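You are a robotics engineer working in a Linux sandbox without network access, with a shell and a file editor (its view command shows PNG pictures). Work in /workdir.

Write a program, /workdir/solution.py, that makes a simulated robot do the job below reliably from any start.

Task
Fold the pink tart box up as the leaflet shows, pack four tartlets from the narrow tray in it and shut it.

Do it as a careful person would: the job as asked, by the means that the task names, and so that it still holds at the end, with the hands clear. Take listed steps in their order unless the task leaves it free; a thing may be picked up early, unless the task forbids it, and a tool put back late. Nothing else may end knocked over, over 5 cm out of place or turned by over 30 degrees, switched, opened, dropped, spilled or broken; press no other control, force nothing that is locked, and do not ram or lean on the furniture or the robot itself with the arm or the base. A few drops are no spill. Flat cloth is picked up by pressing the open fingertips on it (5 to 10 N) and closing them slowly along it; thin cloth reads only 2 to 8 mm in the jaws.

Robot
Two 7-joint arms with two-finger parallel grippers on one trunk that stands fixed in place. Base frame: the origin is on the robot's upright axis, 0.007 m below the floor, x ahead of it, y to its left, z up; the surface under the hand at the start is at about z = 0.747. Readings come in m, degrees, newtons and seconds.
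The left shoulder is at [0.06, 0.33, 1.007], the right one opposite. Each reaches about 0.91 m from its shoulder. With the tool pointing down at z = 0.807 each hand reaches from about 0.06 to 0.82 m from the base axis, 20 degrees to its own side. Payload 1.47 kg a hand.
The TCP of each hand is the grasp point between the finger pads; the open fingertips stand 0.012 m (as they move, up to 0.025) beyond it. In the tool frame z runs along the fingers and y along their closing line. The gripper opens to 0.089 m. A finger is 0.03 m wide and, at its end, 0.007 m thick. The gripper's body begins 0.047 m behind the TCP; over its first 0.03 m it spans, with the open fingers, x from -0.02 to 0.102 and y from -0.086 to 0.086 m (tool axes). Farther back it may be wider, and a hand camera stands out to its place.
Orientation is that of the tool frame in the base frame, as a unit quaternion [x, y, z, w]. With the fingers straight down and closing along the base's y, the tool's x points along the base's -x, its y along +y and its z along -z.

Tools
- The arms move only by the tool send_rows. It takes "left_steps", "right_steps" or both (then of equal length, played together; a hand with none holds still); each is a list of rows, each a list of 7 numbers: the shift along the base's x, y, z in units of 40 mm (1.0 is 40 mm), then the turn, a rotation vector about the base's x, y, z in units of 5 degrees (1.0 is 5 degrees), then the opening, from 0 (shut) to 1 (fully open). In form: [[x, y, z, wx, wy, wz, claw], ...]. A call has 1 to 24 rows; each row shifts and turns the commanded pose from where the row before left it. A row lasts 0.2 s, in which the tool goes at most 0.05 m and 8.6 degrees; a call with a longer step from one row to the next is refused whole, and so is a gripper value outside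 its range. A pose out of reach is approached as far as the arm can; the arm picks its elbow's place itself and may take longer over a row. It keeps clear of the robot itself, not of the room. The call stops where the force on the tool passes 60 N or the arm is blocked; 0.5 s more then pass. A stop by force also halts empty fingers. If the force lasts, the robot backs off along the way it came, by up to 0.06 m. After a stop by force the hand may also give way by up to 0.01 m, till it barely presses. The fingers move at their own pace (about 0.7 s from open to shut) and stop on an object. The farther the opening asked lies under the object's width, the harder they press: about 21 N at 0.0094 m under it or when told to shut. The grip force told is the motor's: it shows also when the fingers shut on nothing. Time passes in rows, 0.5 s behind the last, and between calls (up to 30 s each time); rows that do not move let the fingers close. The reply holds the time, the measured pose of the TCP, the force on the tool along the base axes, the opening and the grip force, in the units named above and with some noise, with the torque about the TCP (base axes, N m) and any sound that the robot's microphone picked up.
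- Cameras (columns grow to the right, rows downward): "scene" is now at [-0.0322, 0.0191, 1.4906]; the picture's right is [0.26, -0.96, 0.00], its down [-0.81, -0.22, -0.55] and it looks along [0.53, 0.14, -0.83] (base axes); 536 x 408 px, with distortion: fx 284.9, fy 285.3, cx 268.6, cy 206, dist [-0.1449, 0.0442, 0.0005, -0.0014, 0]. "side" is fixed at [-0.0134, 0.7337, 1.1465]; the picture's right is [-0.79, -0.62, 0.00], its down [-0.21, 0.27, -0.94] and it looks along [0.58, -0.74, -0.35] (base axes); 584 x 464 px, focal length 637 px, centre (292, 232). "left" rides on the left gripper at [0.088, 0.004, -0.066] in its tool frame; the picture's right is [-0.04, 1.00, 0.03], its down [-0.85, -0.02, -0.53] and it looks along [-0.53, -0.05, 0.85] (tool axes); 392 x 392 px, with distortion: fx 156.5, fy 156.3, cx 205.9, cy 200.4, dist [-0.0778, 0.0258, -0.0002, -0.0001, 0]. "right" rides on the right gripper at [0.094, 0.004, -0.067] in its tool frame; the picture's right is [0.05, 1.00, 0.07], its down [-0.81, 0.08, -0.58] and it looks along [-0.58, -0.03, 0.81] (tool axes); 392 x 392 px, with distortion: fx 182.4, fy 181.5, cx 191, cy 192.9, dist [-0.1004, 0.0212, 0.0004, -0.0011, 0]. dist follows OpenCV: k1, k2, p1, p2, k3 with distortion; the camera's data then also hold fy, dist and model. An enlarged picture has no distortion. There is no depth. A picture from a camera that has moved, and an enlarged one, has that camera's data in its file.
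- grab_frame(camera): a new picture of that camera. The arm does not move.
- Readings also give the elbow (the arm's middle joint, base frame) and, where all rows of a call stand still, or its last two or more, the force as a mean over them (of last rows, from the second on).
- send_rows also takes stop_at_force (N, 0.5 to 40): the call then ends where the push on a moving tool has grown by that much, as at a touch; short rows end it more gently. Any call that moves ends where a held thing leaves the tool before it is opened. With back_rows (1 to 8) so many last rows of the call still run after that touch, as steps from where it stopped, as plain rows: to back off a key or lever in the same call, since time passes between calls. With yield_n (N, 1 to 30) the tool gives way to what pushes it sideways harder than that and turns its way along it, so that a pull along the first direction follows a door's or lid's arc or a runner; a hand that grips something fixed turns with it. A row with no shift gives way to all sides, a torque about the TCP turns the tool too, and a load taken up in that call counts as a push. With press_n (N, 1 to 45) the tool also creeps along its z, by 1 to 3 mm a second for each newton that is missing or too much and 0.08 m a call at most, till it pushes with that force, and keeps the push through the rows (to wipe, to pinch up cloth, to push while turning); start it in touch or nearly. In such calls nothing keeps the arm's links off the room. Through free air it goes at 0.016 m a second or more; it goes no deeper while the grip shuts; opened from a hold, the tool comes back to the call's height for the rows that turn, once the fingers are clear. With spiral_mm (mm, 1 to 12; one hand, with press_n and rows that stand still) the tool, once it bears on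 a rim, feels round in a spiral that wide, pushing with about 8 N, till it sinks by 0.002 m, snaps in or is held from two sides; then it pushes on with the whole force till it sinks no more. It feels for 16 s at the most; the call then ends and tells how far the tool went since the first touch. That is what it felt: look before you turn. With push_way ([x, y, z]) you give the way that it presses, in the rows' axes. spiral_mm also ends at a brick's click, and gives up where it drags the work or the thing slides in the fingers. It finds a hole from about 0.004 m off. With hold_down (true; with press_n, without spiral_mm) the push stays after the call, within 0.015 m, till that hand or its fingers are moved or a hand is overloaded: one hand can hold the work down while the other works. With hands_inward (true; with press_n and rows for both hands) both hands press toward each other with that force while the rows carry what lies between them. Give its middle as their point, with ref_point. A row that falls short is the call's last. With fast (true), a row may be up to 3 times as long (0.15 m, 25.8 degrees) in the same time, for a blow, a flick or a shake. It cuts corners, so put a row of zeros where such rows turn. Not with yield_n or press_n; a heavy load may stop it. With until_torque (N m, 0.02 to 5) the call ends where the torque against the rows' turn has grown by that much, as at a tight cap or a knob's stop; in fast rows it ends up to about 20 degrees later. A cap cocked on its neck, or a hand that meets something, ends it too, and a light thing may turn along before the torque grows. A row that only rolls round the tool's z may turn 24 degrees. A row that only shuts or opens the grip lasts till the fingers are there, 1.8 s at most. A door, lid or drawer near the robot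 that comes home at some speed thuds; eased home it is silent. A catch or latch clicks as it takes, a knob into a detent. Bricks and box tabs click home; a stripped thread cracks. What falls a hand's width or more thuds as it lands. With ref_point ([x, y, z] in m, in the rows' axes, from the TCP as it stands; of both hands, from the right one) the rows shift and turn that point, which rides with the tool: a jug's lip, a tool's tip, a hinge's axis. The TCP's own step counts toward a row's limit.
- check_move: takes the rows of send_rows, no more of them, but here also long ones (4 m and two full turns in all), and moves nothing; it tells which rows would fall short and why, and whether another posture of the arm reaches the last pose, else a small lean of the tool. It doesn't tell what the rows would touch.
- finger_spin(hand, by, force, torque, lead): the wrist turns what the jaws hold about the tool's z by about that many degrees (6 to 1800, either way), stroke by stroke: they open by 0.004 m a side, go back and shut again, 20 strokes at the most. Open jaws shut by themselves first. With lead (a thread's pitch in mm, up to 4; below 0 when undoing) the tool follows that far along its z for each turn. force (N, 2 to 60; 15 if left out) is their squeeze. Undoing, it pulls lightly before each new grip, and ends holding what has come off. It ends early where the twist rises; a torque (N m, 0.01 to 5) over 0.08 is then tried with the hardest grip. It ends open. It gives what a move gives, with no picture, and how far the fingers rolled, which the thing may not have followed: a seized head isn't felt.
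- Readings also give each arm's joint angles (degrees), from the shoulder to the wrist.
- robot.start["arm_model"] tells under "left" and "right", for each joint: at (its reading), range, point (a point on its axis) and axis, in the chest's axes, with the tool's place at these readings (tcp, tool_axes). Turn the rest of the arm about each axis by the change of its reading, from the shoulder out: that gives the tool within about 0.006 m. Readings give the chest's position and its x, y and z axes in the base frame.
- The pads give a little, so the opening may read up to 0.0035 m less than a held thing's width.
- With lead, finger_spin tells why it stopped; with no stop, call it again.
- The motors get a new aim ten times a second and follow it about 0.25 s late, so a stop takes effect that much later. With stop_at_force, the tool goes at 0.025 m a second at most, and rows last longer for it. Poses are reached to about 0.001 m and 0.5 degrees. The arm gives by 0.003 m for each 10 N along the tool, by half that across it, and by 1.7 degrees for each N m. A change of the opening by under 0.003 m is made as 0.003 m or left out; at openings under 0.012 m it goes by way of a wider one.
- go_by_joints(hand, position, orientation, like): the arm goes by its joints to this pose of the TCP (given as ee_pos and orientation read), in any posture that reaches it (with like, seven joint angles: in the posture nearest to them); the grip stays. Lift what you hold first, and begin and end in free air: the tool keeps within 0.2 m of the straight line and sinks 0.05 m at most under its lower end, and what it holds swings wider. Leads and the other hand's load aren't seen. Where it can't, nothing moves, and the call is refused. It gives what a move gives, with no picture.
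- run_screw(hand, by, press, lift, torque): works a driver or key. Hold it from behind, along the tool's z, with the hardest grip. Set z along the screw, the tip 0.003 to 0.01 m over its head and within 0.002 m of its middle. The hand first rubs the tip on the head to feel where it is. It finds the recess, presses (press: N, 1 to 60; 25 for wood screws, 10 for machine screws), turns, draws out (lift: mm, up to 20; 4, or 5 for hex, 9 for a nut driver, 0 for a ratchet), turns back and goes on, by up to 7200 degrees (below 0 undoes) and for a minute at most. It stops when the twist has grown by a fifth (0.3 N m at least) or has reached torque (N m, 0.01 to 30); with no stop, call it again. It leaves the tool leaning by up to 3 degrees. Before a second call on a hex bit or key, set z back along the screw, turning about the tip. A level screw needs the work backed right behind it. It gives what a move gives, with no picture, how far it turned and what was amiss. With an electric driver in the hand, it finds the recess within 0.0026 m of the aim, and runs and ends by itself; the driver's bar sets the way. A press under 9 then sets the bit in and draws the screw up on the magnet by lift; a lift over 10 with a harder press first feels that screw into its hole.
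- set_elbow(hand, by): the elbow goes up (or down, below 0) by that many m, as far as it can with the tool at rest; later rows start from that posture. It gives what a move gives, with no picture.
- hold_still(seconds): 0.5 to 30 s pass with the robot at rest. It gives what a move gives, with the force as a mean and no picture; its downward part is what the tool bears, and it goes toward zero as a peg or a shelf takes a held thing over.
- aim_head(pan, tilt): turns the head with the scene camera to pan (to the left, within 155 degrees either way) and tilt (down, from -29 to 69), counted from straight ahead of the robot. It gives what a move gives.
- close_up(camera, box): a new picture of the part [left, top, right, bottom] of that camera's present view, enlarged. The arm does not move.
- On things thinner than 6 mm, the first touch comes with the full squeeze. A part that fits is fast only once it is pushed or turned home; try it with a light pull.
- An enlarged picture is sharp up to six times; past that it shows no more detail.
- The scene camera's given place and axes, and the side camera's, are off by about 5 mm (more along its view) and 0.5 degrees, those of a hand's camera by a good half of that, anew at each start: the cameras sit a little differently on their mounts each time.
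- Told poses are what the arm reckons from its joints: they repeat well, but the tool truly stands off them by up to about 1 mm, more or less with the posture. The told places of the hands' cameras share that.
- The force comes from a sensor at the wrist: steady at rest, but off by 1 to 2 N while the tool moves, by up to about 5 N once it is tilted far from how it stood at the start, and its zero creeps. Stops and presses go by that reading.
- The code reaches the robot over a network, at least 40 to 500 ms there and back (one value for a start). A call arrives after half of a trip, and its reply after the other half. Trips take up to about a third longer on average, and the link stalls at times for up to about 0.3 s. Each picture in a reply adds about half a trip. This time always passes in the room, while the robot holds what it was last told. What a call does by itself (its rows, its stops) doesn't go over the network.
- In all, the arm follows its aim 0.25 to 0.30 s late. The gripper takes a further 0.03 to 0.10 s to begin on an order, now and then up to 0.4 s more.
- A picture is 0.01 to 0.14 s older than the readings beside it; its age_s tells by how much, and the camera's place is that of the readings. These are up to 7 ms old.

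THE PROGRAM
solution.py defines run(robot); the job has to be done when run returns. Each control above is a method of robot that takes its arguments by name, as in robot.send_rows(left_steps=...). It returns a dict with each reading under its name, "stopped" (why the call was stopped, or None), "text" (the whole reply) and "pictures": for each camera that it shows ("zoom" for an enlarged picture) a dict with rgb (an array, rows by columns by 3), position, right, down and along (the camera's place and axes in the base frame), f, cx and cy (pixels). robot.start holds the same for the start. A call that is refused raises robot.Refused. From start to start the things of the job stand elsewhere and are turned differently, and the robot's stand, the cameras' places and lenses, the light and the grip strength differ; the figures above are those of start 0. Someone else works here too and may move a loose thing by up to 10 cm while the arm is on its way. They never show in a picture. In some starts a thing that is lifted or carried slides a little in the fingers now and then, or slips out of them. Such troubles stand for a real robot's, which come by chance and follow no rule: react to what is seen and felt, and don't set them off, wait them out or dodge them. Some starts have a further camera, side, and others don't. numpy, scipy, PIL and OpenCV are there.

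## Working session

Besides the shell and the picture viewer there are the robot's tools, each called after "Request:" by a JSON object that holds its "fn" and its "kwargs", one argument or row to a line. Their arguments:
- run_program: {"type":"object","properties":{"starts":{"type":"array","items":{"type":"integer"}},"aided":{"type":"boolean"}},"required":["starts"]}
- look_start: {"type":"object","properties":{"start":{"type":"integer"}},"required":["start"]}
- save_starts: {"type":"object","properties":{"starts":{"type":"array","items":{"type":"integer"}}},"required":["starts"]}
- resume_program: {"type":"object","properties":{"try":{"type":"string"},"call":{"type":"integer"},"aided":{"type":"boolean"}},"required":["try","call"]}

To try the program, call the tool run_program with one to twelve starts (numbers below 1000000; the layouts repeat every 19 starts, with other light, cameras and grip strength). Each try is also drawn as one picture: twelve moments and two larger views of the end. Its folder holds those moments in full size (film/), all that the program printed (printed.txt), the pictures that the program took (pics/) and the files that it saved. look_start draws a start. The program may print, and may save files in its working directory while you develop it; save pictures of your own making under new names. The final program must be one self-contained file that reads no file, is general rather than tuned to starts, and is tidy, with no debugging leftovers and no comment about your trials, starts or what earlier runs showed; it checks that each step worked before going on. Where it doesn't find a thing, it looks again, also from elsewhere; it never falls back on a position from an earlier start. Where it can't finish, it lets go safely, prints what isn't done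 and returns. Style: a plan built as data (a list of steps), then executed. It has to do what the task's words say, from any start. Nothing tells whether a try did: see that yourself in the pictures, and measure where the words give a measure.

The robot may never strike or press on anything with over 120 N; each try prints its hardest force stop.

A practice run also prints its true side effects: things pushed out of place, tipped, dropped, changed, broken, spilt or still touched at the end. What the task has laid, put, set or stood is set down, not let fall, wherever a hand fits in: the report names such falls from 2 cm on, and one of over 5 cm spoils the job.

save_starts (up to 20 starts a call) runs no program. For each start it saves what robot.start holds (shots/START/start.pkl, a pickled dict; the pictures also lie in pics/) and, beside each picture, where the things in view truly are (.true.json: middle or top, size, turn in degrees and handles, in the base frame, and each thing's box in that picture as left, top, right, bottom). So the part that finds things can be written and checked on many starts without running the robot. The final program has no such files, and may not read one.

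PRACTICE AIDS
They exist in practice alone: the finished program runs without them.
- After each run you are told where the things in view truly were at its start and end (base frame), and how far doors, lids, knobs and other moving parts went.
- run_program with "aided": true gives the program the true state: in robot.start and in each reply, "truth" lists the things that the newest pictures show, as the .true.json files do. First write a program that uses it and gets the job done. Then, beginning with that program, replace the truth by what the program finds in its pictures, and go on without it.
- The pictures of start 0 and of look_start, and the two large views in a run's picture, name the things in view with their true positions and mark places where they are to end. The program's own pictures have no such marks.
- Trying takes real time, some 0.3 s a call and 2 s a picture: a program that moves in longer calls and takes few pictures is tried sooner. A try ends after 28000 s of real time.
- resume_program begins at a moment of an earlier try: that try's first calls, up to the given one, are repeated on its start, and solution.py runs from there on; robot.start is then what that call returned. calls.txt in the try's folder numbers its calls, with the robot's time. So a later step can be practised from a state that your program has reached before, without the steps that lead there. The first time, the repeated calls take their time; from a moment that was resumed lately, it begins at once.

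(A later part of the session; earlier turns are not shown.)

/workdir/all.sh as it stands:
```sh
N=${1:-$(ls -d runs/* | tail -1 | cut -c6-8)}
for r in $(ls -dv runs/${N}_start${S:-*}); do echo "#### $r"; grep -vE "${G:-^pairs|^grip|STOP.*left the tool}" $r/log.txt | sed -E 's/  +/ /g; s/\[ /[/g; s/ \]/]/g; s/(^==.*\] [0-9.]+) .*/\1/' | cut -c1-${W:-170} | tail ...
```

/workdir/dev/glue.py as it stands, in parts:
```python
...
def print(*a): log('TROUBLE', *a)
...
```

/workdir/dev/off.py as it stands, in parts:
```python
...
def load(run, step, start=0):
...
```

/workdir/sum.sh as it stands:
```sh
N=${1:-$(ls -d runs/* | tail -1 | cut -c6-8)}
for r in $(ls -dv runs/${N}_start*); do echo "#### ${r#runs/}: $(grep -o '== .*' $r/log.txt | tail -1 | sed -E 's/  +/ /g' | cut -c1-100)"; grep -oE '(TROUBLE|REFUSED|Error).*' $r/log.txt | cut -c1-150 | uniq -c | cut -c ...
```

Request:
{"fn": "run_program", "kwargs": {
  "starts": [37,23,29,41,39,40,44,45,47,52],
  "aided": true
}}

```text
start 37: the program ran to its end; ended at 249 s after 292 calls; force stops 0; side effects: none; picture: runs/094_start37/film.png
truly, at the start (base frame, m): pink tart box middle [0.462, -0.143, 0.74], turned -162.0 degrees; tartlet middle [0.583, 0.167, 0.754], turned 50.0 degrees; pink tart box inside top [0.463, -0.144, 0.741], turned -162.0 degrees; tartlet middle [0.485, 0.128, 0.754], turned -6.0 degrees; tartlet middle [0.336, 0.116, 0.754], turned -3.0 degrees; tartlet middle [0.409, 0.149, 0.754], turned -7.0 degrees; pump barrel middle [0.389, 0.229, 0.765], turned -62.0 degrees; pump plunger middle [0.504, 0.289, 0.8], turned -119.0 degrees; plunger spring middle [0.424, 0.271, 0.752], turned -49.0 degrees; pink tart box right side middle [0.355, -0.178, 0.74],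 turned to -0.0 degrees (shut 90.0, open 0.0); narrow tray middle [0.452, 0.134, 0.743], turned -87.0 degrees; pink tart box back wall middle [0.499, -0.254, 0.74], turned to -0.0 degrees (shut 90.0, open 0.0); pump nozzle middle [0.531, 0.338, 0.768], turned -119.0 degrees; pink tart box right back ear middle [0.391, -0.288, 0.74], turned to 0.0 degrees (shut 90.0, open 0.0); pump parts holder middle [0.518, 0.314, 0.75], turned -119.0 degrees; plunger knob middle [0.46, 0.361, 0.752], turned 37.0 degrees
truly, at the end (base frame, m): pink tart box middle [0.462, -0.143, 0.74], turned -162.0 degrees; tartlet middle [0.583, 0.167, 0.754], turned 50.0 degrees; pink tart box inside top [0.462, -0.144, 0.741], turned -162.0 degrees; tartlet middle [0.485, 0.128, 0.754], turned -6.0 degrees; tartlet middle [0.336, 0.116, 0.754], turned -3.0 degrees; tartlet middle [0.409, 0.149, 0.754], turned -7.0 degrees; drip tray middle [0.297, 0.349, 0.748], turned -59.0 degrees; custard pump stand middle [0.438, 0.498, 0.777], turned -146.0 degrees; pink tart box right lid wing middle [0.436, -0.397, 0.74], turned to 0.0 degrees (shut 90.0, open 0.0); plunger knob middle [0.46, 0.361, 0.752], turned 37.0 degrees; hopper lid middle [0.274, 0.589, 0.752], turned -39.0 degrees; pink tart box right back ear middle [0.391, -0.288, 0.74], turned to 0.0 degrees (shut 90.0, open 0.0); seal ring middle [0.278, 0.252, 0.743], turned -116.0 degrees; pump barrel middle [0.389, 0.229, 0.765], turned -62.0 degrees; plunger spring middle [0.424, 0.271, 0.752], turned -49.0 degrees; pump plunger middle [0.504, 0.289, 0.8], turned -119.0 degrees
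truly, parts that move: pink tart box right side turns from 90 (shut) to 0 (open) degrees: -0 at the start, -0 to -0 on the way, 0 at the end; pink tart box back wall turns from 90 (shut) to 0 (open) degrees: -0 at the start, -0 to -0 on the way, -0 at the end; pink tart box right back ear turns from 90 (shut) to 0 (open) degrees: 0 at the start, 0 to 0 on the way, 0 at the end; pink tart box inner wall turns from 90 (shut) to 0 (open) degrees: -0 at the start, -0 to -0 on the way, -0 at the end; pink tart box wall top turns from 90 (shut) to 0 (open) degrees: -0 at the start, -0 to -0 on the way, -0 at the end; pink tart box front wall turns from 90 (shut) to 0 (open) degrees: -0 at the start, -0 to -0 on the way, 0 at the end; pink tart box left front ear turns from 90 (shut) to 0 (open) degrees: -0 at the start, -0 to -0 on the way, 0 at the end; pink tart box right front ear turns from 90 (shut) to 0 (open) degrees: -0 at the start, -0 to -0 on the way, 0 at the end

start 23: the program ran to its end; ended at 866 s after 580 calls; force stops 1, the hardest at 60 N; side effects: party box lid is still touched; picture: runs/094_start23/film.png
truly, at the start (base frame, m): pink tart box middle [0.421, -0.1, 0.746], turned -173.0 degrees; tartlet middle [0.612, 0.142, 0.761], turned -129.0 degrees; pink tart box inside top [0.421, -0.101, 0.747], turned -173.0 degrees; tartlet middle [0.455, 0.144, 0.761], turned 172.0 degrees; tartlet middle [0.525, 0.17, 0.761], turned 168.0 degrees; tartlet middle [0.365, 0.179, 0.761], turned -55.0 degrees; pink tart box left side middle [0.533, -0.086, 0.746], turned to -0.0 degrees (shut 90.0, open 0.0); pink tart box back wall middle [0.435, -0.216, 0.746], turned to -0.0 degrees (shut 90.0, open 0.0); pink tart box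 left back ear middle [0.547, -0.201, 0.746], turned to 0.0 degrees (shut 90.0, open 0.0); pink tart box right side middle [0.309, -0.114, 0.746], turned to -0.0 degrees (shut 90.0, open 0.0); pink tart box front wall middle [0.407, 0.016, 0.746], turned to -0.0 degrees (shut 90.0, open 0.0); pump barrel middle [0.439, 0.273, 0.771], turned -106.0 degrees; pink tart box right back ear middle [0.323, -0.229, 0.746], turned to 0.0 degrees (shut 90.0, open 0.0); pink tart box left front ear middle [0.519, 0.029, 0.746], turned to -0.0 degrees (shut 90.0, open 0.0); pink tart box wall top middle [0.403, 0.045, 0.746], turned to -0.0 degrees (shut 90.0, open 0.0); seal ring middle [0.375, 0.257, 0.749], turned -119.0 degrees
truly, at the end (base frame, m): pink tart box middle [0.447, -0.057, 0.747], turned -178.0 degrees; tartlet middle [0.612, 0.142, 0.761], turned -129.0 degrees; pink tart box inside top [0.447, -0.058, 0.748], turned -178.0 degrees; tartlet middle [0.455, 0.144, 0.761], turned 172.0 degrees; tartlet middle [0.525, 0.17, 0.761], turned 168.0 degrees; tartlet middle [0.365, 0.179, 0.761], turned -55.0 degrees; pink tart box lid middle [0.454, -0.287, 0.746], turned to 0.0 degrees (shut 90.0, open 0.0); pink tart box lid flap middle [0.457, -0.391, 0.76], turned to 35.9 degrees (shut 90.0, open 0.0); pink tart box left lid wing middle [0.536, -0.288, 0.768], turned to 91.8 degrees (shut 90.0, open 0.0); pink tart box right lid wing middle [0.35, -0.293, 0.747], turned to 0.4 degrees (shut 90.0, open 0.0); pink tart box back wall middle [0.45, -0.174, 0.746], turned to -0.0 degrees (shut 90.0, open 0.0); pink tart box left back ear middle [0.507, -0.144, 0.774], turned to 86.5 degrees (shut 90.0, open 0.0); pink tart box right back ear middle [0.392, -0.147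, 0.774], turned to 86.9 degrees (shut 90.0, open 0.0); pink tart box right side middle [0.361, -0.06, 0.774], turned to 89.3 degrees (shut 90.0, open 0.0); pink tart box left side middle [0.533, -0.054, 0.774], turned to 89.3 degrees (shut 90.0, open 0.0); tart box leaflet middle [0.769, -0.206, 0.878], turned -104.0 degrees
truly, parts that move: pink tart box left side turns from 90 (shut) to 0 (open) degrees: -0 at the start, -0 to 149.1 on the way, 89.3 at the end; pink tart box back wall turns from 90 (shut) to 0 (open) degrees: -0 at the start, -0.6 to 86.8 on the way, -0 at the end; pink tart box left back ear turns from 90 (shut) to 0 (open) degrees: 0 at the start, -27.7 to 150.7 on the way, 86.5 at the end; pink tart box right side turns from 90 (shut) to 0 (open) degrees: -0 at the start, -0 to 152 on the way, 89.3 at the end; pink tart box front wall turns from 90 (shut) to 0 (open) degrees: -0 at the start, -0 to 90.5 on the way, 89.5 at the end; pink tart box right back ear turns from 90 (shut) to 0 (open) degrees: 0 at the start, -37 to 151.1 on the way, 86.9 at the end; pink tart box left front ear turns from 90 (shut) to 0 (open) degrees: -0 at the start, -27.7 to 150 on the way, 89.6 at the end; pink tart box wall top turns from 90 (shut) to 0 (open) degrees: -0 at the start, -2.4 to 92.1 on the way, 90.7 at the end

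start 29: the program ran to its end; ended at 1232 s after 767 calls; force stops 0; side effects: none; picture: runs/094_start29/film.png
truly, at the start (base frame, m): pink tart box middle [0.512, -0.034, 0.736], turned 164.0 degrees; tartlet middle [0.616, 0.211, 0.751], turned 111.0 degrees; pink tart box inside top [0.512, -0.035, 0.737], turned 164.0 degrees; tartlet middle [0.349, 0.244, 0.751], turned -143.0 degrees; tartlet middle [0.438, 0.248, 0.751], turned -25.0 degrees; tartlet middle [0.55, 0.221, 0.751], turned 104.0 degrees; pink tart box back wall middle [0.48, -0.146, 0.736], turned to -0.0 degrees (shut 90.0, open 0.0); pink tart box left back ear middle [0.588, -0.176, 0.736], turned to 0.0 degrees (shut 90.0, open 0.0); pink tart box left side middle [0.621, -0.065, 0.736], turned to -0.0 degrees (shut 90.0, open 0.0); pink tart box right back ear middle [0.372, -0.114, 0.736], turned to 0.0 degrees (shut 90.0, open 0.0); pink tart box right side middle [0.403, -0.002, 0.736], turned to -0.0 degrees (shut 90.0, open 0.0); pink tart box lid middle [0.449, -0.254, 0.736], turned to 0.0 degrees (shut 90.0, open 0.0); pink tart box front wall middle [0.544, 0.079, 0.736], turned to -0.0 degrees (shut 90.0, open 0.0); pink tart box left lid wing middle [0.548, -0.287, 0.736], turned to 0.0 degrees (shut 90.0, open 0.0); pink tart box left front ear middle [0.652, 0.047, 0.736], turned to -0.0 degrees (shut 90.0, open 0.0); pink tart box wall top middle [0.552, 0.107, 0.736], turned to -0.0 degrees (shut 90.0, open 0.0)
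truly, at the end (base frame, m): pink tart box middle [0.479, -0.016, 0.736], turned -177.0 degrees; tartlet middle [0.516, -0.047, 0.749], turned 81.0 degrees; pink tart box inside top [0.479, -0.017, 0.737], turned -177.0 degrees; tartlet middle [0.512, 0.022, 0.749], turned 62.0 degrees; tartlet middle [0.444, -0.052, 0.749], turned 13.0 degrees; tartlet middle [0.44, 0.019, 0.749], turned -95.0 degrees; pink tart box lid middle [0.479, -0.022, 0.789], turned to 93.2 degrees (shut 90.0, open 0.0); pink tart box back wall middle [0.484, -0.107, 0.763], turned to 87.8 degrees (shut 90.0, open 0.0); pink tart box right back ear middle [0.426, -0.107, 0.763], turned to 89.5 degrees (shut 90.0, open 0.0); pink tart box left back ear middle [0.541, -0.1, 0.763], turned to 89.5 degrees (shut 90.0, open 0.0); pink tart box right lid wing middle [0.397, -0.023, 0.767], turned to 91.1 degrees (shut 90.0, open 0.0); pink tart box left lid wing middle [0.561, -0.014, 0.767], turned to 92.0 degrees (shut 90.0, open 0.0); pink tart box right side middle [0.393, -0.021, 0.763], turned to 89.5 degrees (shut 90.0, open 0.0); pink tart box wall top middle [0.474, 0.071, 0.79], turned to 87.4 degrees (shut 90.0, open 0.0); pink tart box left side middle [0.565, -0.012, 0.763], turned to 89.4 degrees (shut 90.0, open 0.0); pink tart box front wall middle [0.474, 0.073, 0.763], turned to 89.5 degrees (shut 90.0, open 0.0)
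truly, parts that move: pink tart box back wall turns from 90 (shut) to 0 (open) degrees: -0 at the start, -0.7 to 90.4 on the way, 87.8 at the end; pink tart box left back ear turns from 90 (shut) to 0 (open) degrees: 0 at the start, -27.7 to 148.7 on the way, 89.5 at the end; pink tart box left side turns from 90 (shut) to 0 (open) degrees: -0 at the start, -0 to 149.9 on the way, 89.4 at the end; pink tart box right back ear turns from 90 (shut) to 0 (open) degrees: 0 at the start, -52 to 153.2 on the way, 89.5 at the end; pink tart box right side turns from 90 (shut) to 0 (open) degrees: -0 at the start, -0 to 155.6 on the way, 89.5 at the end; pink tart box lid turns from 90 (shut) to 0 (open) degrees: 0 at the start, -2 to 93.2 on the way, 93.2 at the end; pink tart box front wall turns from 90 (shut) to 0 (open) degrees: -0 at the start, -0 to 90.5 on the way, 89.5 at the end; pink tart box left lid wing turns from 90 (shut) to 0 (open) degrees: 0 at the start, 0 to 163.8 on the way, 92 at the end

start 41: the program ran to its end; ended at 1167 s after 566 calls; force stops 0; side effects: party box lid is still touched; picture: runs/094_start41/film.png
truly, at the start (base frame, m): pink tart box middle [0.45, -0.176, 0.737], turned 158.0 degrees; tartlet middle [0.648, 0.056, 0.751], turned -130.0 degrees; pink tart box inside top [0.449, -0.177, 0.738], turned 158.0 degrees; tartlet middle [0.401, 0.098, 0.751], turned 19.0 degrees; tartlet middle [0.553, 0.078, 0.751], turned 49.0 degrees; tartlet middle [0.467, 0.099, 0.751], turned 12.0 degrees; tart box leaflet middle [0.714, -0.249, 0.868], turned -94.0 degrees; pink tart box left side middle [0.554, -0.218, 0.737], turned to -0.0 degrees (shut 90.0, open 0.0); pink tart box left back ear middle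 [0.51, -0.326, 0.737], turned to 0.0 degrees (shut 90.0, open 0.0); pump barrel middle [0.399, 0.244, 0.762], turned -97.0 degrees; plunger spring middle [0.476, 0.223, 0.749], turned -88.0 degrees; pump plunger middle [0.544, 0.263, 0.796], turned -84.0 degrees; plunger knob middle [0.465, 0.282, 0.749], turned 96.0 degrees; pink tart box left front ear middle [0.598, -0.11, 0.737], turned to -0.0 degrees (shut 90.0, open 0.0); seal ring middle [0.334, 0.201, 0.74], turned -91.0 degrees; narrow tray middle [0.529, 0.091, 0.74], turned 80.0 degrees
truly, at the end (base frame, m): pink tart box middle [0.418, -0.118, 0.737], turned -178.0 degrees; tartlet middle [0.648, 0.056, 0.751], turned -130.0 degrees; pink tart box inside top [0.418, -0.12, 0.738], turned -178.0 degrees; tartlet middle [0.401, 0.098, 0.751], turned 19.0 degrees; tartlet middle [0.553, 0.078, 0.751], turned 49.0 degrees; tartlet middle [0.467, 0.099, 0.751], turned 12.0 degrees; pink tart box lid middle [0.425, -0.348, 0.737], turned to 0.0 degrees (shut 90.0, open 0.0); pink tart box lid flap middle [0.428, -0.453, 0.75], turned to 35.1 degrees (shut 90.0, open 0.0); pink tart box left lid wing middle [0.506, -0.349, 0.758], turned to 92.6 degrees (shut 90.0, open 0.0); pink tart box right lid wing middle [0.321, -0.355, 0.737], turned to 0.6 degrees (shut 90.0, open 0.0); pink tart box back wall middle [0.422, -0.235, 0.737], turned to -0.0 degrees (shut 90.0, open 0.0); pink tart box left back ear middle [0.478, -0.207, 0.764], turned to 83.9 degrees (shut 90.0, open 0.0); pink tart box right back ear middle [0.363, -0.208, 0.764], turned to 88.5 degrees (shut 90.0, open 0.0); pink tart box right side middle [0.332, -0.121, 0.764], turned to 89.4 degrees (shut 90.0, open 0.0); pink tart box left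 side middle [0.504, -0.116, 0.764], turned to 89.3 degrees (shut 90.0, open 0.0); tart box leaflet middle [0.714, -0.249, 0.868], turned -94.0 degrees
truly, parts that move: pink tart box left side turns from 90 (shut) to 0 (open) degrees: -0 at the start, -0 to 150 on the way, 89.3 at the end; pink tart box left back ear turns from 90 (shut) to 0 (open) degrees: 0 at the start, -27.7 to 145.1 on the way, 83.9 at the end; pink tart box left front ear turns from 90 (shut) to 0 (open) degrees: -0 at the start, -27.7 to 147.9 on the way, 89.6 at the end; pink tart box right front ear turns from 90 (shut) to 0 (open) degrees: -0 at the start, -31.7 to 150.1 on the way, 89.6 at the end; pink tart box right side turns from 90 (shut) to 0 (open) degrees: -0 at the start, -0 to 151 on the way, 89.4 at the end; pink tart box right back ear turns from 90 (shut) to 0 (open) degrees: 0 at the start, -31.6 to 152.7 on the way, 88.5 at the end; pink tart box front wall turns from 90 (shut) to 0 (open) degrees: -0 at the start, -0 to 90.5 on the way, 89.5 at the end; pink tart box back wall turns from 90 (shut) to 0 (open) degrees: -0 at the start, -3.9 to 86.3 on the way, -0 at the end

start 39: the program ran to its end; ended at 1362 s after 711 calls; force stops 0; side effects: none; picture: runs/094_start39/film.png
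truly, at the start (base frame, m): pink tart box middle [0.573, -0.135, 0.736], turned 170.0 degrees; tartlet middle [0.664, 0.092, 0.751], turned 82.0 degrees; pink tart box inside top [0.572, -0.137, 0.737], turned 170.0 degrees; tartlet middle [0.792, 0.076, 0.751], turned 159.0 degrees; tartlet middle [0.729, 0.104, 0.751], turned 52.0 degrees; tartlet middle [0.569, 0.15, 0.751], turned 33.0 degrees; pink tart box right side middle [0.461, -0.115, 0.736], turned to -0.0 degrees (shut 90.0, open 0.0); pink tart box right back ear middle [0.441, -0.229, 0.736], turned to 0.0 degrees (shut 90.0, open 0.0); seal ring middle [0.444, 0.247, 0.739], turned -107.0 degrees; pump barrel middle [0.559, 0.253, 0.761], turned -99.0 degrees; pink tart box back wall middle [0.551, -0.25, 0.736], turned to -0.0 degrees (shut 90.0, open 0.0); pink tart box right front ear middle [0.483, 0.0, 0.736], turned to -0.0 degrees (shut 90.0, open 0.0); pink tart box right lid wing middle [0.428, -0.346, 0.736], turned to 0.0 degrees (shut 90.0, open 0.0); plunger spring middle [0.618, 0.214, 0.748], turned -84.0 degrees; drip tray middle [0.476, 0.337, 0.744], turned -92.0 degrees; pink tart box front wall middle [0.594, -0.021, 0.736], turned to -0.0 degrees (shut 90.0, open 0.0)
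truly, at the end (base frame, m): pink tart box middle [0.501, -0.074, 0.736], turned -179.0 degrees; tartlet middle [0.536, -0.108, 0.749], turned 147.0 degrees; pink tart box inside top [0.501, -0.075, 0.737], turned -179.0 degrees; tartlet middle [0.535, -0.035, 0.749], turned 88.0 degrees; tartlet middle [0.467, -0.108, 0.749], turned 38.0 degrees; tartlet middle [0.465, -0.039, 0.749], turned 19.0 degrees; pink tart box lid middle [0.501, -0.079, 0.789], turned to 92.8 degrees (shut 90.0, open 0.0); pink tart box back wall middle [0.503, -0.164, 0.763], turned to 88.4 degrees (shut 90.0, open 0.0); pink tart box left back ear middle [0.56, -0.16, 0.763], turned to 89.5 degrees (shut 90.0, open 0.0); pink tart box right back ear middle [0.445, -0.163, 0.763], turned to 89.5 degrees (shut 90.0, open 0.0); pink tart box left lid wing middle [0.582, -0.074, 0.767], turned to 92.9 degrees (shut 90.0, open 0.0); pink tart box right lid wing middle [0.419, -0.078, 0.767], turned to 91.9 degrees (shut 90.0, open 0.0); pink tart box left side middle [0.587, -0.072, 0.763], turned to 89.3 degrees (shut 90.0, open 0.0); pink tart box right side middle [0.415, -0.076, 0.763], turned to 89.3 degrees (shut 90.0, open 0.0); pink tart box wall top middle [0.499, 0.014, 0.791], turned to 85.2 degrees (shut 90.0, open 0.0); pink tart box front wall middle [0.499, 0.016, 0.764], turned to 89.5 degrees (shut 90.0, open 0.0)
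truly, parts that move: pink tart box right side turns from 90 (shut) to 0 (open) degrees: -0 at the start, -0 to 154.7 on the way, 89.3 at the end; pink tart box right back ear turns from 90 (shut) to 0 (open) degrees: 0 at the start, -48.5 to 146.9 on the way, 89.5 at the end; pink tart box back wall turns from 90 (shut) to 0 (open) degrees: -0 at the start, -0.1 to 90.4 on the way, 88.4 at the end; pink tart box right front ear turns from 90 (shut) to 0 (open) degrees: -0 at the start, -48.6 to 151.6 on the way, 89.9 at the end; pink tart box right lid wing turns from 90 (shut) to 0 (open) degrees: 0 at the start, 0 to 163 on the way, 91.9 at the end; pink tart box front wall turns from 90 (shut) to 0 (open) degrees: -0 at the start, -0 to 90.5 on the way, 89.5 at the end; pink tart box inner wall turns from 90 (shut) to 0 (open) degrees: -0 at the start, -0 to 126.9 on the way, 94 at the end; pink tart box lid turns from 90 (shut) to 0 (open) degrees: 0 at the start, 0 to 92.8 on the way, 92.8 at the end

start 40: the program ran to its end; ended at 1452 s after 762 calls; force stops 0; side effects: none; picture: runs/094_start40/film.png
truly, at the start (base frame, m): pink tart box middle [0.516, -0.158, 0.734], turned 163.0 degrees; tartlet middle [0.7, 0.127, 0.748], turned -165.0 degrees; pink tart box inside top [0.516, -0.159, 0.735], turned 163.0 degrees; tartlet middle [0.578, 0.19, 0.748], turned 14.0 degrees; tartlet middle [0.778, 0.099, 0.748], turned 109.0 degrees; tartlet middle [0.63, 0.149, 0.748], turned 11.0 degrees; seal ring middle [0.504, 0.264, 0.737], turned -70.0 degrees; pump barrel middle [0.591, 0.317, 0.758], turned -117.0 degrees; pink tart box right front ear middle [0.443, -0.013, 0.734], turned to -0.0 degrees (shut 90.0, open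 0.0); pink tart box right side middle [0.408, -0.124, 0.734], turned to -0.0 degrees (shut 90.0, open 0.0); pink tart box inner wall middle [0.568, 0.01, 0.734], turned to -0.0 degrees (shut 90.0, open 0.0); pink tart box wall top middle [0.56, -0.018, 0.734], turned to -0.0 degrees (shut 90.0, open 0.0); pink tart box right back ear middle [0.375, -0.235, 0.734], turned to 0.0 degrees (shut 90.0, open 0.0); narrow tray middle [0.674, 0.134, 0.737], turned -119.0 degrees; pink tart box front wall middle [0.551, -0.046, 0.734], turned to -0.0 degrees (shut 90.0, open 0.0); drip tray middle [0.533, 0.419, 0.742], turned -154.0 degrees
truly, at the end (base frame, m): pink tart box middle [0.493, -0.028, 0.734], turned -178.0 degrees; tartlet middle [0.53, -0.063, 0.746], turned 96.0 degrees; pink tart box inside top [0.493, -0.029, 0.735], turned -178.0 degrees; tartlet middle [0.528, 0.008, 0.746], turned -89.0 degrees; tartlet middle [0.462, -0.064, 0.746], turned -73.0 degrees; tartlet middle [0.458, 0.005, 0.746], turned -19.0 degrees; pink tart box lid middle [0.494, -0.033, 0.786], turned to 93.1 degrees (shut 90.0, open 0.0); pink tart box back wall middle [0.497, -0.118, 0.761], turned to 88.3 degrees (shut 90.0, open 0.0); pink tart box right back ear middle [0.439, -0.118, 0.761], turned to 89.6 degrees (shut 90.0, open 0.0); pink tart box left back ear middle [0.554, -0.113, 0.761], turned to 89.5 degrees (shut 90.0, open 0.0); pink tart box right lid wing middle [0.412, -0.033, 0.764], turned to 91.9 degrees (shut 90.0, open 0.0); pink tart box left lid wing middle [0.575, -0.027, 0.764], turned to 92.5 degrees (shut 90.0, open 0.0); pink tart box right side middle [0.407, -0.032, 0.761], turned to 89.4 degrees (shut 90.0, open 0.0); pink tart box left side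 middle [0.58, -0.025, 0.761], turned to 89.4 degrees (shut 90.0, open 0.0); pink tart box wall top middle [0.49, 0.059, 0.788], turned to 86.8 degrees (shut 90.0, open 0.0); pink tart box front wall middle [0.49, 0.062, 0.761], turned to 89.5 degrees (shut 90.0, open 0.0)
truly, parts that move: pink tart box right front ear turns from 90 (shut) to 0 (open) degrees: -0 at the start, -30 to 151.3 on the way, 89.6 at the end; pink tart box right side turns from 90 (shut) to 0 (open) degrees: -0 at the start, -0 to 150.7 on the way, 89.4 at the end; pink tart box inner wall turns from 90 (shut) to 0 (open) degrees: -0 at the start, -0 to 125.9 on the way, 92.4 at the end; pink tart box wall top turns from 90 (shut) to 0 (open) degrees: -0 at the start, -0 to 88.5 on the way, 86.8 at the end; pink tart box right back ear turns from 90 (shut) to 0 (open) degrees: 0 at the start, -30 to 150.4 on the way, 89.6 at the end; pink tart box front wall turns from 90 (shut) to 0 (open) degrees: -0 at the start, -0 to 90.5 on the way, 89.5 at the end; pink tart box back wall turns from 90 (shut) to 0 (open) degrees: -0 at the start, -0.2 to 90.4 on the way, 88.3 at the end; pink tart box right lid wing turns from 90 (shut) to 0 (open) degrees: 0 at the start, 0 to 161.8 on the way, 91.9 at the end

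start 44: the program ran to its end; ended at 1618 s after 957 calls; force stops 2, the hardest at 60 N; side effects: none; picture: runs/094_start44/film.png
truly, at the start (base frame, m): pink tart box middle [0.347, -0.263, 0.746], turned -180.0 degrees; tartlet middle [0.305, 0.009, 0.76], turned 19.0 degrees; pink tart box inside top [0.347, -0.264, 0.747], turned -180.0 degrees; tartlet middle [0.363, 0.063, 0.76], turned 79.0 degrees; tartlet middle [0.53, 0.103, 0.76], turned 53.0 degrees; tartlet middle [0.461, 0.053, 0.76], turned -78.0 degrees; narrow tray middle [0.415, 0.059, 0.749], turned -75.0 degrees; plunger spring middle [0.386, 0.225, 0.758], turned -139.0 degrees; pink tart box left side middle [0.46, -0.263, 0.746], turned to -0.0 degrees (shut 90.0, open 0.0); pink tart box left front ear middle [0.459, -0.146, 0.746], turned to -0.0 degrees (shut 90.0, open 0.0); pump barrel middle [0.358, 0.284, 0.771], turned -95.0 degrees; pump plunger middle [0.501, 0.317, 0.805], turned -65.0 degrees; pink tart box front wall middle [0.346, -0.146, 0.746], turned to -0.0 degrees (shut 90.0, open 0.0); pink tart box wall top middle [0.346, -0.117, 0.746], turned to -0.0 degrees (shut 90.0, open 0.0); pink tart box inner wall middle [0.346, -0.088, 0.746], turned to -0.0 degrees (shut 90.0, open 0.0); seal ring middle [0.283, 0.231, 0.749], turned -106.0 degrees
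truly, at the end (base frame, m): pink tart box middle [0.476, -0.192, 0.746], turned -178.0 degrees; tartlet middle [0.513, -0.226, 0.758], turned 0.0 degrees; pink tart box inside top [0.476, -0.193, 0.747], turned -178.0 degrees; tartlet middle [0.508, -0.155, 0.758], turned -142.0 degrees; tartlet middle [0.441, -0.225, 0.758], turned 56.0 degrees; tartlet middle [0.436, -0.157, 0.758], turned 85.0 degrees; pink tart box lid middle [0.476, -0.197, 0.798], turned to 93.0 degrees (shut 90.0, open 0.0); pink tart box back wall middle [0.479, -0.282, 0.773], turned to 88.3 degrees (shut 90.0, open 0.0); pink tart box right back ear middle [0.421, -0.281, 0.773], turned to 89.5 degrees (shut 90.0, open 0.0); pink tart box left back ear middle [0.536, -0.277, 0.773], turned to 89.5 degrees (shut 90.0, open 0.0); pink tart box right lid wing middle [0.394, -0.197, 0.777], turned to 91.7 degrees (shut 90.0, open 0.0); pink tart box left lid wing middle [0.558, -0.191, 0.777], turned to 91.9 degrees (shut 90.0, open 0.0); pink tart box right side middle [0.39, -0.195, 0.773], turned to 89.4 degrees (shut 90.0, open 0.0); pink tart box left side middle [0.562, -0.189, 0.773], turned to 89.4 degrees (shut 90.0, open 0.0); pink tart box wall top middle [0.473, -0.104, 0.801], turned to 87.0 degrees (shut 90.0, open 0.0); pink tart box front wall middle [0.473, -0.102, 0.774], turned to 89.5 degrees (shut 90.0, open 0.0)
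truly, parts that move: pink tart box left side turns from 90 (shut) to 0 (open) degrees: -0 at the start, -0 to 149.8 on the way, 89.4 at the end; pink tart box left front ear turns from 90 (shut) to 0 (open) degrees: -0 at the start, -27.7 to 147.1 on the way, 89.6 at the end; pink tart box front wall turns from 90 (shut) to 0 (open) degrees: -0 at the start, -0 to 90.6 on the way, 89.5 at the end; pink tart box wall top turns from 90 (shut) to 0 (open) degrees: -0 at the start, -2.2 to 88.8 on the way, 87 at the end; pink tart box inner wall turns from 90 (shut) to 0 (open) degrees: -0 at the start, -0 to 140.6 on the way, 92.2 at the end; pink tart box right front ear turns from 90 (shut) to 0 (open) degrees: -0 at the start, -41.4 to 150.5 on the way, 89.6 at the end; pink tart box right side turns from 90 (shut) to 0 (open) degrees: -0 at the start, -0 to 153.1 on the way, 89.4 at the end; pink tart box back wall turns from 90 (shut) to 0 (open) degrees: -0 at the start, -2.5 to 90.4 on the way, 88.3 at the end

start 45: the program ran to its end; ended at 1088 s after 711 calls; force stops 1, the hardest at 60 N; side effects: none; picture: runs/094_start45/film.png
truly, at the start (base frame, m): pink tart box middle [0.547, 0.029, 0.742], turned -159.0 degrees; tartlet middle [0.427, 0.247, 0.757], turned 86.0 degrees; pink tart box inside top [0.547, 0.028, 0.743], turned -159.0 degrees; tartlet middle [0.507, 0.272, 0.757], turned 102.0 degrees; tartlet middle [0.686, 0.292, 0.757], turned -66.0 degrees; tartlet middle [0.6, 0.298, 0.757], turned 44.0 degrees; pump barrel middle [0.463, 0.348, 0.766], turned -106.0 degrees; plunger knob middle [0.464, 0.413, 0.754], turned 50.0 degrees; drip tray middle [0.358, 0.472, 0.75], turned -123.0 degrees; plunger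 spring middle [0.517, 0.352, 0.754], turned -47.0 degrees; pump nozzle middle [0.566, 0.457, 0.769], turned -71.0 degrees; pump plunger middle [0.583, 0.407, 0.799], turned -71.0 degrees; pump parts holder middle [0.575, 0.432, 0.752], turned -71.0 degrees; seal ring middle [0.325, 0.283, 0.745], turned -65.0 degrees; pink tart box right side middle [0.442, -0.012, 0.742], turned to -0.0 degrees (shut 90.0, open 0.0); narrow tray middle [0.56, 0.275, 0.746], turned 104.0 degrees
truly, at the end (base frame, m): pink tart box middle [0.5, -0.019, 0.742], turned -178.0 degrees; tartlet middle [0.534, -0.048, 0.754], turned -75.0 degrees; pink tart box inside top [0.5, -0.02, 0.743], turned -178.0 degrees; tartlet middle [0.53, 0.018, 0.754], turned 85.0 degrees; tartlet middle [0.464, -0.054, 0.754], turned 143.0 degrees; tartlet middle [0.462, 0.018, 0.754], turned 37.0 degrees; pink tart box lid middle [0.5, -0.023, 0.795], turned to 92.0 degrees (shut 90.0, open 0.0); pink tart box back wall middle [0.504, -0.109, 0.769], turned to 89.2 degrees (shut 90.0, open 0.0); pink tart box right back ear middle [0.446, -0.108, 0.769], turned to 89.6 degrees (shut 90.0, open 0.0); pink tart box left back ear middle [0.561, -0.104, 0.769], turned to 89.6 degrees (shut 90.0, open 0.0); pink tart box right lid wing middle [0.418, -0.023, 0.773], turned to 90.6 degrees (shut 90.0, open 0.0); pink tart box left lid wing middle [0.582, -0.016, 0.773], turned to 91.5 degrees (shut 90.0, open 0.0); pink tart box right side middle [0.414, -0.022, 0.769], turned to 89.3 degrees (shut 90.0, open 0.0); pink tart box left side middle [0.587, -0.015, 0.769], turned to 89.3 degrees (shut 90.0, open 0.0); pink tart box wall top middle [0.497, 0.069, 0.797], turned to 87.7 degrees (shut 90.0,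 open 0.0); pink tart box front wall middle [0.497, 0.071, 0.77], turned to 89.5 degrees (shut 90.0, open 0.0)
truly, parts that move: pink tart box right side turns from 90 (shut) to 0 (open) degrees: -0 at the start, -0 to 150.3 on the way, 89.3 at the end; pink tart box right front ear turns from 90 (shut) to 0 (open) degrees: -0 at the start, -27.9 to 153.2 on the way, 89.6 at the end; pink tart box inner wall turns from 90 (shut) to 0 (open) degrees: -0 at the start, -0.1 to 126.4 on the way, 91.5 at the end; pink tart box wall top turns from 90 (shut) to 0 (open) degrees: -0 at the start, -2.3 to 89.4 on the way, 87.7 at the end; pink tart box front wall turns from 90 (shut) to 0 (open) degrees: -0 at the start, -0 to 90.5 on the way, 89.5 at the end; pink tart box left front ear turns from 90 (shut) to 0 (open) degrees: 0 at the start, -27.6 to 146.5 on the way, 89.6 at the end; pink tart box right back ear turns from 90 (shut) to 0 (open) degrees: 0 at the start, -27.8 to 153.4 on the way, 89.6 at the end; pink tart box right lid wing turns from 90 (shut) to 0 (open) degrees: -0 at the start, -0 to 161.6 on the way, 90.6 at the end

start 47: the program ran to its end; ended at 1037 s after 675 calls; force stops 0; side effects: none; picture: runs/094_start47/film.png
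truly, at the start (base frame, m): pink tart box middle [0.417, -0.219, 0.743], turned 168.0 degrees; tartlet middle [0.627, 0.046, 0.757], turned -89.0 degrees; pink tart box inside top [0.417, -0.22, 0.744], turned 168.0 degrees; tartlet middle [0.546, 0.079, 0.757], turned 10.0 degrees; tartlet middle [0.473, 0.093, 0.757], turned -27.0 degrees; tartlet middle [0.391, 0.089, 0.757], turned 175.0 degrees; pump barrel middle [0.461, 0.181, 0.766], turned -62.0 degrees; plunger knob middle [0.545, 0.242, 0.754], turned 45.0 degrees; plunger spring middle [0.538, 0.164, 0.754], turned -137.0 degrees; seal ring middle [0.375, 0.219, 0.746], turned -144.0 degrees; pink tart box left side middle [0.528, -0.242, 0.743], turned to -0.0 degrees (shut 90.0, open 0.0); drip tray middle [0.473, 0.343, 0.75], turned -132.0 degrees; pink tart box left back ear middle [0.504, -0.355, 0.743], turned to 0.0 degrees (shut 90.0, open 0.0); narrow tray middle [0.518, 0.066, 0.746], turned -109.0 degrees; pump nozzle middle [0.645, 0.274, 0.769], turned -68.0 degrees; pump plunger middle [0.664, 0.226, 0.798], turned -68.0 degrees
truly, at the end (base frame, m): pink tart box middle [0.479, -0.18, 0.743], turned -178.0 degrees; tartlet middle [0.513, -0.214, 0.755], turned -83.0 degrees; pink tart box inside top [0.479, -0.181, 0.744], turned -178.0 degrees; tartlet middle [0.512, -0.147, 0.755], turned 85.0 degrees; tartlet middle [0.442, -0.217, 0.755], turned 50.0 degrees; tartlet middle [0.441, -0.143, 0.755], turned 142.0 degrees; pink tart box lid middle [0.48, -0.183, 0.795], turned to 91.4 degrees (shut 90.0, open 0.0); pink tart box back wall middle [0.483, -0.269, 0.77], turned to 90.2 degrees (shut 90.0, open 0.0); pink tart box left back ear middle [0.54, -0.265, 0.77], turned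 to 89.7 degrees (shut 90.0, open 0.0); pink tart box right back ear middle [0.425, -0.269, 0.77], turned to 89.7 degrees (shut 90.0, open 0.0); pink tart box left lid wing middle [0.562, -0.177, 0.773], turned to 90.7 degrees (shut 90.0, open 0.0); pink tart box right lid wing middle [0.398, -0.183, 0.773], turned to 91.8 degrees (shut 90.0, open 0.0); pink tart box left side middle [0.566, -0.177, 0.77], turned to 89.3 degrees (shut 90.0, open 0.0); pink tart box right side middle [0.393, -0.183, 0.77], turned to 89.3 degrees (shut 90.0, open 0.0); pink tart box wall top middle [0.476, -0.092, 0.797], turned to 80.3 degrees (shut 90.0, open 0.0); pink tart box front wall middle [0.476, -0.09, 0.77], turned to 89.6 degrees (shut 90.0, open 0.0)
truly, parts that move: pink tart box left side turns from 90 (shut) to 0 (open) degrees: -0 at the start, -0 to 150 on the way, 89.3 at the end; pink tart box left back ear turns from 90 (shut) to 0 (open) degrees: 0 at the start, -27.7 to 144 on the way, 89.7 at the end; pink tart box left front ear turns from 90 (shut) to 0 (open) degrees: -0 at the start, -27.7 to 148.8 on the way, 89.7 at the end; pink tart box back wall turns from 90 (shut) to 0 (open) degrees: -0 at the start, -0.5 to 90.4 on the way, 90.2 at the end; pink tart box inner wall turns from 90 (shut) to 0 (open) degrees: -0 at the start, -0.2 to 126.4 on the way, 98.9 at the end; pink tart box front wall turns from 90 (shut) to 0 (open) degrees: -0 at the start, -0.1 to 90.5 on the way, 89.6 at the end; pink tart box right front ear turns from 90 (shut) to 0 (open) degrees: -0 at the start, -45.5 to 150.9 on the way, 89.6 at the end; pink tart box wall top turns from 90 (shut) to 0 (open) degrees: -0 at the start, -2.5 to 91.5 on the way, 80.3 at the end

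start 52: the program ran to its end; ended at 1310 s after 827 calls; force stops 0; side effects: party tart broken; picture: runs/094_start52/film.png
truly, at the start (base frame, m): pink tart box middle [0.508, -0.249, 0.749], turned -175.0 degrees; tartlet middle [0.574, 0.067, 0.763], turned -80.0 degrees; pink tart box inside top [0.508, -0.251, 0.75], turned -175.0 degrees; tartlet middle [0.754, 0.022, 0.763], turned -7.0 degrees; tartlet middle [0.474, 0.08, 0.763], turned 70.0 degrees; tartlet middle [0.647, 0.027, 0.763], turned 102.0 degrees; pump plunger middle [0.629, 0.26, 0.809], turned -100.0 degrees; tart box leaflet middle [0.753, -0.296, 0.881], turned -83.0 degrees; pump nozzle middle [0.638, 0.315, 0.777], turned -100.0 degrees; pump parts holder middle [0.634, 0.288, 0.76], turned -100.0 degrees; pink tart box left side middle [0.62, -0.24, 0.749], turned to -0.0 degrees (shut 90.0, open 0.0); plunger spring middle [0.547, 0.191, 0.761], turned -79.0 degrees; plunger knob middle [0.51, 0.318, 0.762], turned 88.0 degrees; pink tart box left back ear middle [0.63, -0.355, 0.749], turned to 0.0 degrees (shut 90.0, open 0.0); pink tart box left front ear middle [0.61, -0.124, 0.749], turned to -0.0 degrees (shut 90.0, open 0.0); pump barrel middle [0.45, 0.177, 0.774], turned -131.0 degrees
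truly, at the end (base frame, m): pink tart box middle [0.461, -0.473, 0.749], turned 176.0 degrees; tartlet middle [0.507, -0.49, 0.768], turned -68.0 degrees; pink tart box inside top [0.461, -0.474, 0.75], turned 176.0 degrees; tartlet middle [0.49, -0.447, 0.763], turned 115.0 degrees; tartlet middle [0.418, -0.496, 0.761], turned 179.0 degrees; tartlet middle [0.429, -0.443, 0.762], turned 118.0 degrees; pink tart box wall top middle [0.468, -0.384, 0.805], turned to 48.9 degrees (shut 90.0, open 0.0); pink tart box lid flap middle [0.465, -0.417, 0.813], turned to 54.5 degrees (shut 90.0, open 0.0); pink tart box inner wall middle [0.466, -0.403, 0.786], turned to 93.0 degrees (shut 90.0, open 0.0); pink tart box front wall middle [0.468, -0.383, 0.777], turned to 88.6 degrees (shut 90.0, open 0.0); pink tart box right front ear middle [0.409, -0.381, 0.778], turned to 89.5 degrees (shut 90.0, open 0.0); pink tart box left front ear middle [0.526, -0.39, 0.778], turned to 89.5 degrees (shut 90.0, open 0.0); pink tart box lid middle [0.457, -0.518, 0.807], turned to 122.6 degrees (shut 90.0, open 0.0); pink tart box right side middle [0.373, -0.466, 0.777], turned to 86.5 degrees (shut 90.0, open 0.0); pink tart box left side middle [0.548, -0.48, 0.777], turned to 86.5 degrees (shut 90.0, open 0.0); pink tart box right lid wing middle [0.38, -0.503, 0.788], turned to 102.7 degrees (shut 90.0, open 0.0)
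truly, parts that move: pink tart box left side turns from 90 (shut) to 0 (open) degrees: -0 at the start, -0 to 149.9 on the way, 86.5 at the end; pink tart box left back ear turns from 90 (shut) to 0 (open) degrees: 0 at the start, -27.7 to 143.2 on the way, 82 at the end; pink tart box left front ear turns from 90 (shut) to 0 (open) degrees: -0 at the start, -27.7 to 149.2 on the way, 89.5 at the end; pink tart box back wall turns from 90 (shut) to 0 (open) degrees: -0 at the start, -3.8 to 83.2 on the way, 0.6 at the end; pink tart box front wall turns from 90 (shut) to 0 (open) degrees: -0 at the start, -0.1 to 90.5 on the way, 88.6 at the end; pink tart box right front ear turns from 90 (shut) to 0 (open) degrees: -0 at the start, -34.7 to 147.6 on the way, 89.5 at the end; pink tart box right side turns from 90 (shut) to 0 (open) degrees: -0 at the start, -0 to 151.6 on the way, 86.5 at the end; pink tart box wall top turns from 90 (shut) to 0 (open) degrees: -0 at the start, -2.8 to 89.9 on the way, 48.9 at the end
```

```bash
cd /workdir; bash sum.sh
```

```text
#### 094_start23: == 13 fold the near wing False t=866 real=1192 call=580 [447. -55.4 746.8] 181.9 ns=89 fs=89 nfe=90 
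 1 TROUBLE turn in the near front ear: the left hand stopped in row 12 (right hand): the force on the tool passed its limit at 60 N (the readings are fro
 5 TROUBLE fold the near wing: the left hand did not get where it should
#### 094_start29: == 20 shut the lid True t=1230 real=1632 call=767 [477.7 -14.4 735.8] 183.0 ns=89 fs=89 nfe=90 nbe=9
 1 TROUBLE fold the far wing: the box does not look as it should
 1 TROUBLE fold the far wing: the right hand does not feel the card
#### 094_start37: == 0 find the blank and the tartlets False t=248 real=276 call=292 [ 461.5 -141.5 739.6] 197.9 
 5 TROUBLE find the blank and the tartlets: not yet as it should be
#### 094_start39: == 20 shut the lid True t=1359 real=1737 call=711 [499.6 -72.4 734.6] 181.4 ns=89 fs=89 nfe=90 nbe=9
 1 TROUBLE fold the near wing: the left hand did not get where it should
#### 094_start40: == 20 shut the lid True t=1449 real=1769 call=762 [491.8 -27.4 734. ] 182.4 ns=89 fs=89 nfe=90 nbe=9
 1 TROUBLE peel the near side: the left hand does not feel the card
 1 TROUBLE peel the near wing: the left hand does not feel the card
#### 094_start41: == 13 fold the near wing False t=1166 real=1439 call=566 [ 417.7 -117.2 736.8] 181.8 ns=89 fs=89 nfe
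 5 TROUBLE fold the near wing: the left hand did not get where it should
#### 094_start44: == 20 shut the lid True t=1616 real=2053 call=957 [ 473.8 -190.4 746.3] 182.0 ns=89 fs=89 nfe=90 nbe
 1 TROUBLE peel the far side: the right hand does not feel the card
 1 TROUBLE raise the front wall: the left hand stopped in row 9 (right hand): the force on the tool passed its limit at 60 N (the readings are from after
 1 TROUBLE peel the far wing: the right hand does not feel the card
 1 TROUBLE peel the near wing: the right hand does not feel the card
 1 TROUBLE fold the flap and stand the lid up: the right hand stopped in row 9 (left hand): the force on the tool passed its limit at 60 N (the readings 
 1 TROUBLE fold the flap and stand the lid up: not yet as it should be
#### 094_start45: == 20 shut the lid True t=1087 real=1494 call=711 [498.5 -15.5 742.4] 182.2 ns=89 fs=89 nfe=90 nbe=9
 1 TROUBLE turn in the near back ear: the left hand stopped in row 10 (left hand): the force on the tool passed its limit at 60 N (the readings are from 
 1 TROUBLE fold the far wing: the box does not look as it should
 1 TROUBLE fold the far wing: the right hand does not feel the card
#### 094_start47: == 20 shut the lid True t=1036 real=1374 call=675 [ 478.9 -179.2 742.3] 182.4 ns=89 fs=89 nfe=90 nbe
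 1 TROUBLE pack tartlet 3: the left hand stopped in row 2 (left hand): the held thing left the tool; the commanded pose is now the measured one
#### 094_start52: == 20 shut the lid True t=1308 real=1787 call=827 [ 460.5 -471.2 749.4] 175.5 ns=89 fs=89 nfe=90 nbe
 1 TROUBLE fold the far wing: the box does not look as it should
 1 TROUBLE fold the far wing: the right hand does not feel the card
 4 TROUBLE shut the lid: not yet as it should be
```

```bash
cd /workdir && W=210 S=52 T=200 G='^$|STOP.*left the tool|^tartlet|^held' bash all.sh 094 | awk '/== 13 /{p=1} p' | sed -E 's/\.( |\])/\1/g' | grep -v '^== 1[6-9]' | head -14; cat > dev/tr.py <<'E'
import pickle,glob,sys
last=None
for f in sorted(glob.glob(f'/workdir/runs/{sys.argv[1]}/look*.pkl')):
    d=pickle.load(open(f,'rb')); v=[round(d['true'][2][k]) for k in sys.argv[3].split(',')]
    if d['step']>=int(sys.argv[2]) and v!=last: print(f"{int(f[-8:-4])}/{d['step']}:",*v,end='; '); last=v
print()
E
python3 dev/tr.py 094_start47 9 'wall top,inner wall'; python3 dev/tr.py 094_start39 9 'wall top,inner wall'; python3 dev/tr.py 094_start52 9 'wall top,inner wall,back wall,lid,flap,near wing,far wing,near back ear,far back ear'
```

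```text
== 13 fold the near wing True t=822 real=1144 call=541 [488.8 -150.7 749.4] 178.5
pairs 1.6 right raise_wall(226,48,1) pin(-20,0,-30) [42 30 2 101 22 38 -65] [-29 16 7 112 -0 68 -29] gap 59.0
(0.8,34.6)0.0/0.0/35.8 look 570 0.89 [-0.1 -0.1 0.3 0.4] bw=26/26 l=6/6 f=55/55
== 14 fold the flap and stand the lid up True t=873 real=1224 call=571 [488.9 -150.6 749.4] 178.5
== 15 make room before the box True t=900 real=1258 call=586 [487.3 -169.8 749.4] 181.9
pairs 6.3 right lead_lid(12) tuck_flap() [25 24 13 116 63 29 74] [-24 13 -6 109 13 65 -38] gap 69.0
pairs 6.1 right lead_lid(12) tuck_flap() [32 23 5 116 66 31 72] [-24 13 -6 109 13 65 -38] gap 69.0
 look 702 0.57 [-0.1 -0.1 0.2 0.4] 
 look 717 0.70 [0 -0.4 0.4 0.5] bw=45/50 l=60/45 f=58/54
TROUBLE shut the lid: not yet as it should be
pairs 2.6 right lead_lid(25) tuck_flap() [17 21 9 118 57 41 65] [1 -13 -3 121 26 72 -5] gap 69.0
pairs 3.2 right lead_lid(25) tuck_flap() [20 21 6 119 59 42 64] [-5 -13 2 121 27 73 -6] gap 69.0
 look 738 0.55 [-0.1 1 0.2 0.3] 
 look 744 0.51 [0.5 0.8 0.2 0.4] 
318/9: 1 55; 335/9: 90 89; 396/11: 83 96; 404/12: 83 92; 414/12: 88 92; 461/13: 88 96; 498/14: 83 96; 516/14: 80 99; 537/16: 88 92; 542/16: 80 99; 561/17: 88 92; 566/17: 80 99; 586/18: 88 92; 591/18: 80 99; 608/18: 88 92; 613/18: 80 99; 632/19: 88 92; 637/19: 80 99; 674/20: 80 92; 
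340/9: 2 53; 349/9: 1 53; 359/9: 88 91; 420/11: 86 93; 430/12: 86 92; 440/12: 88 92; 469/12: 88 93; 481/13: 86 92; 509/13: 88 92; 560/14: 86 94; 580/14: 85 94; 589/16: 88 92; 594/16: 85 92; 615/17: 88 92; 620/17: 85 92; 639/18: 88 92; 644/18: 85 94; 667/19: 88 92; 672/19: 85 94; 710/20: 85 92; 
335/9: 1 58 0 0 0 0 0 85 82; 352/9: 88 91 0 0 0 0 0 85 82; 396/11: 88 91 0 0 26 0 0 85 82; 411/11: 82 98 5 0 35 0 0 85 82; 419/12: 82 92 2 4 35 0 0 85 82; 436/12: 88 92 0 0 34 0 0 85 82; 448/12: 82 92 0 2 34 0 0 85 82; 462/12: 88 92 0 0 34 0 0 85 82; 483/12: 88 92 0 0 34 0 24 85 82; 496/12: 88 92 0 0 34 0 91 85 82; 505/13: 88 92 0 2 34 0 91 85 82; 515/13: 88 92 0 0 34 0 91 85 82; 527/13: 88 92 0 0 34 19 91 85 82; 540/13: 88 92 0 0 34 92 91 85 82; 550/14: 82 98 0 0 36 92 92 85 82; 560/14: 82 98 0 0 34 92 92 85 82; 570/14: 80 100 26 6 55 92 92 85 83; 579/15: 80 100 27 6 55 92 92 85 83; 585/15: 80 100 23 6 55 92 92 85 83; 591/16: 88 92 23 6 55 92 91 85 85; 596/16: 80 100 26 6 55 92 92 85 85; 614/17: 88 92 23 6 55 92 91 85 85; 619/17: 80 100 26 6 55 92 92 85 85; 637/18: 88 92 23 6 55 92 91 85 85; 642/18: 80 100 26 6 55 92 92 85 85; 660/19: 88 92 23 6 55 92 91 85 85; 665/19: 80 100 26 6 55 92 92 85 85; 684/20: 80 100 23 6 55 92 92 85 83; 690/20: 80 100 21 6 55 92 92 85 83; 696/20: 80 100 26 6 55 92 92 85 83; 702/20: 80 100 26 6 55 92 92 85 85; 717/20: 80 100 50 45 54 92 91 87 87; 725/20: 80 100 5 60 58 92 92 85 82; 731/20: 80 100 6 60 58 92 92 85 82; 738/20: 80 100 45 60 58 92 92 90 90; 744/20: 80 100 45 60 58 92 92 85 90; 756/20: 80 100 6 20 88 92 92 85 82; 761/20: 80 100 2 25 88 92 92 90 90; 767/20: 80 100 2 15 43 92 92 90 90; 779/20: 80 100 1 18 88 92 92 85 82; 784/20: 80 100 -2 18 88 92 92 90 90; 790/20: 80 100 -2 8 56 92 91 90 90; 802/20: 54 94 67 118 55 92 98 90 90; 814/20: 54 94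 67 118 55 99 92 90 90; 826/20: 49 93 94 123 54 103 92 90 90; 
```

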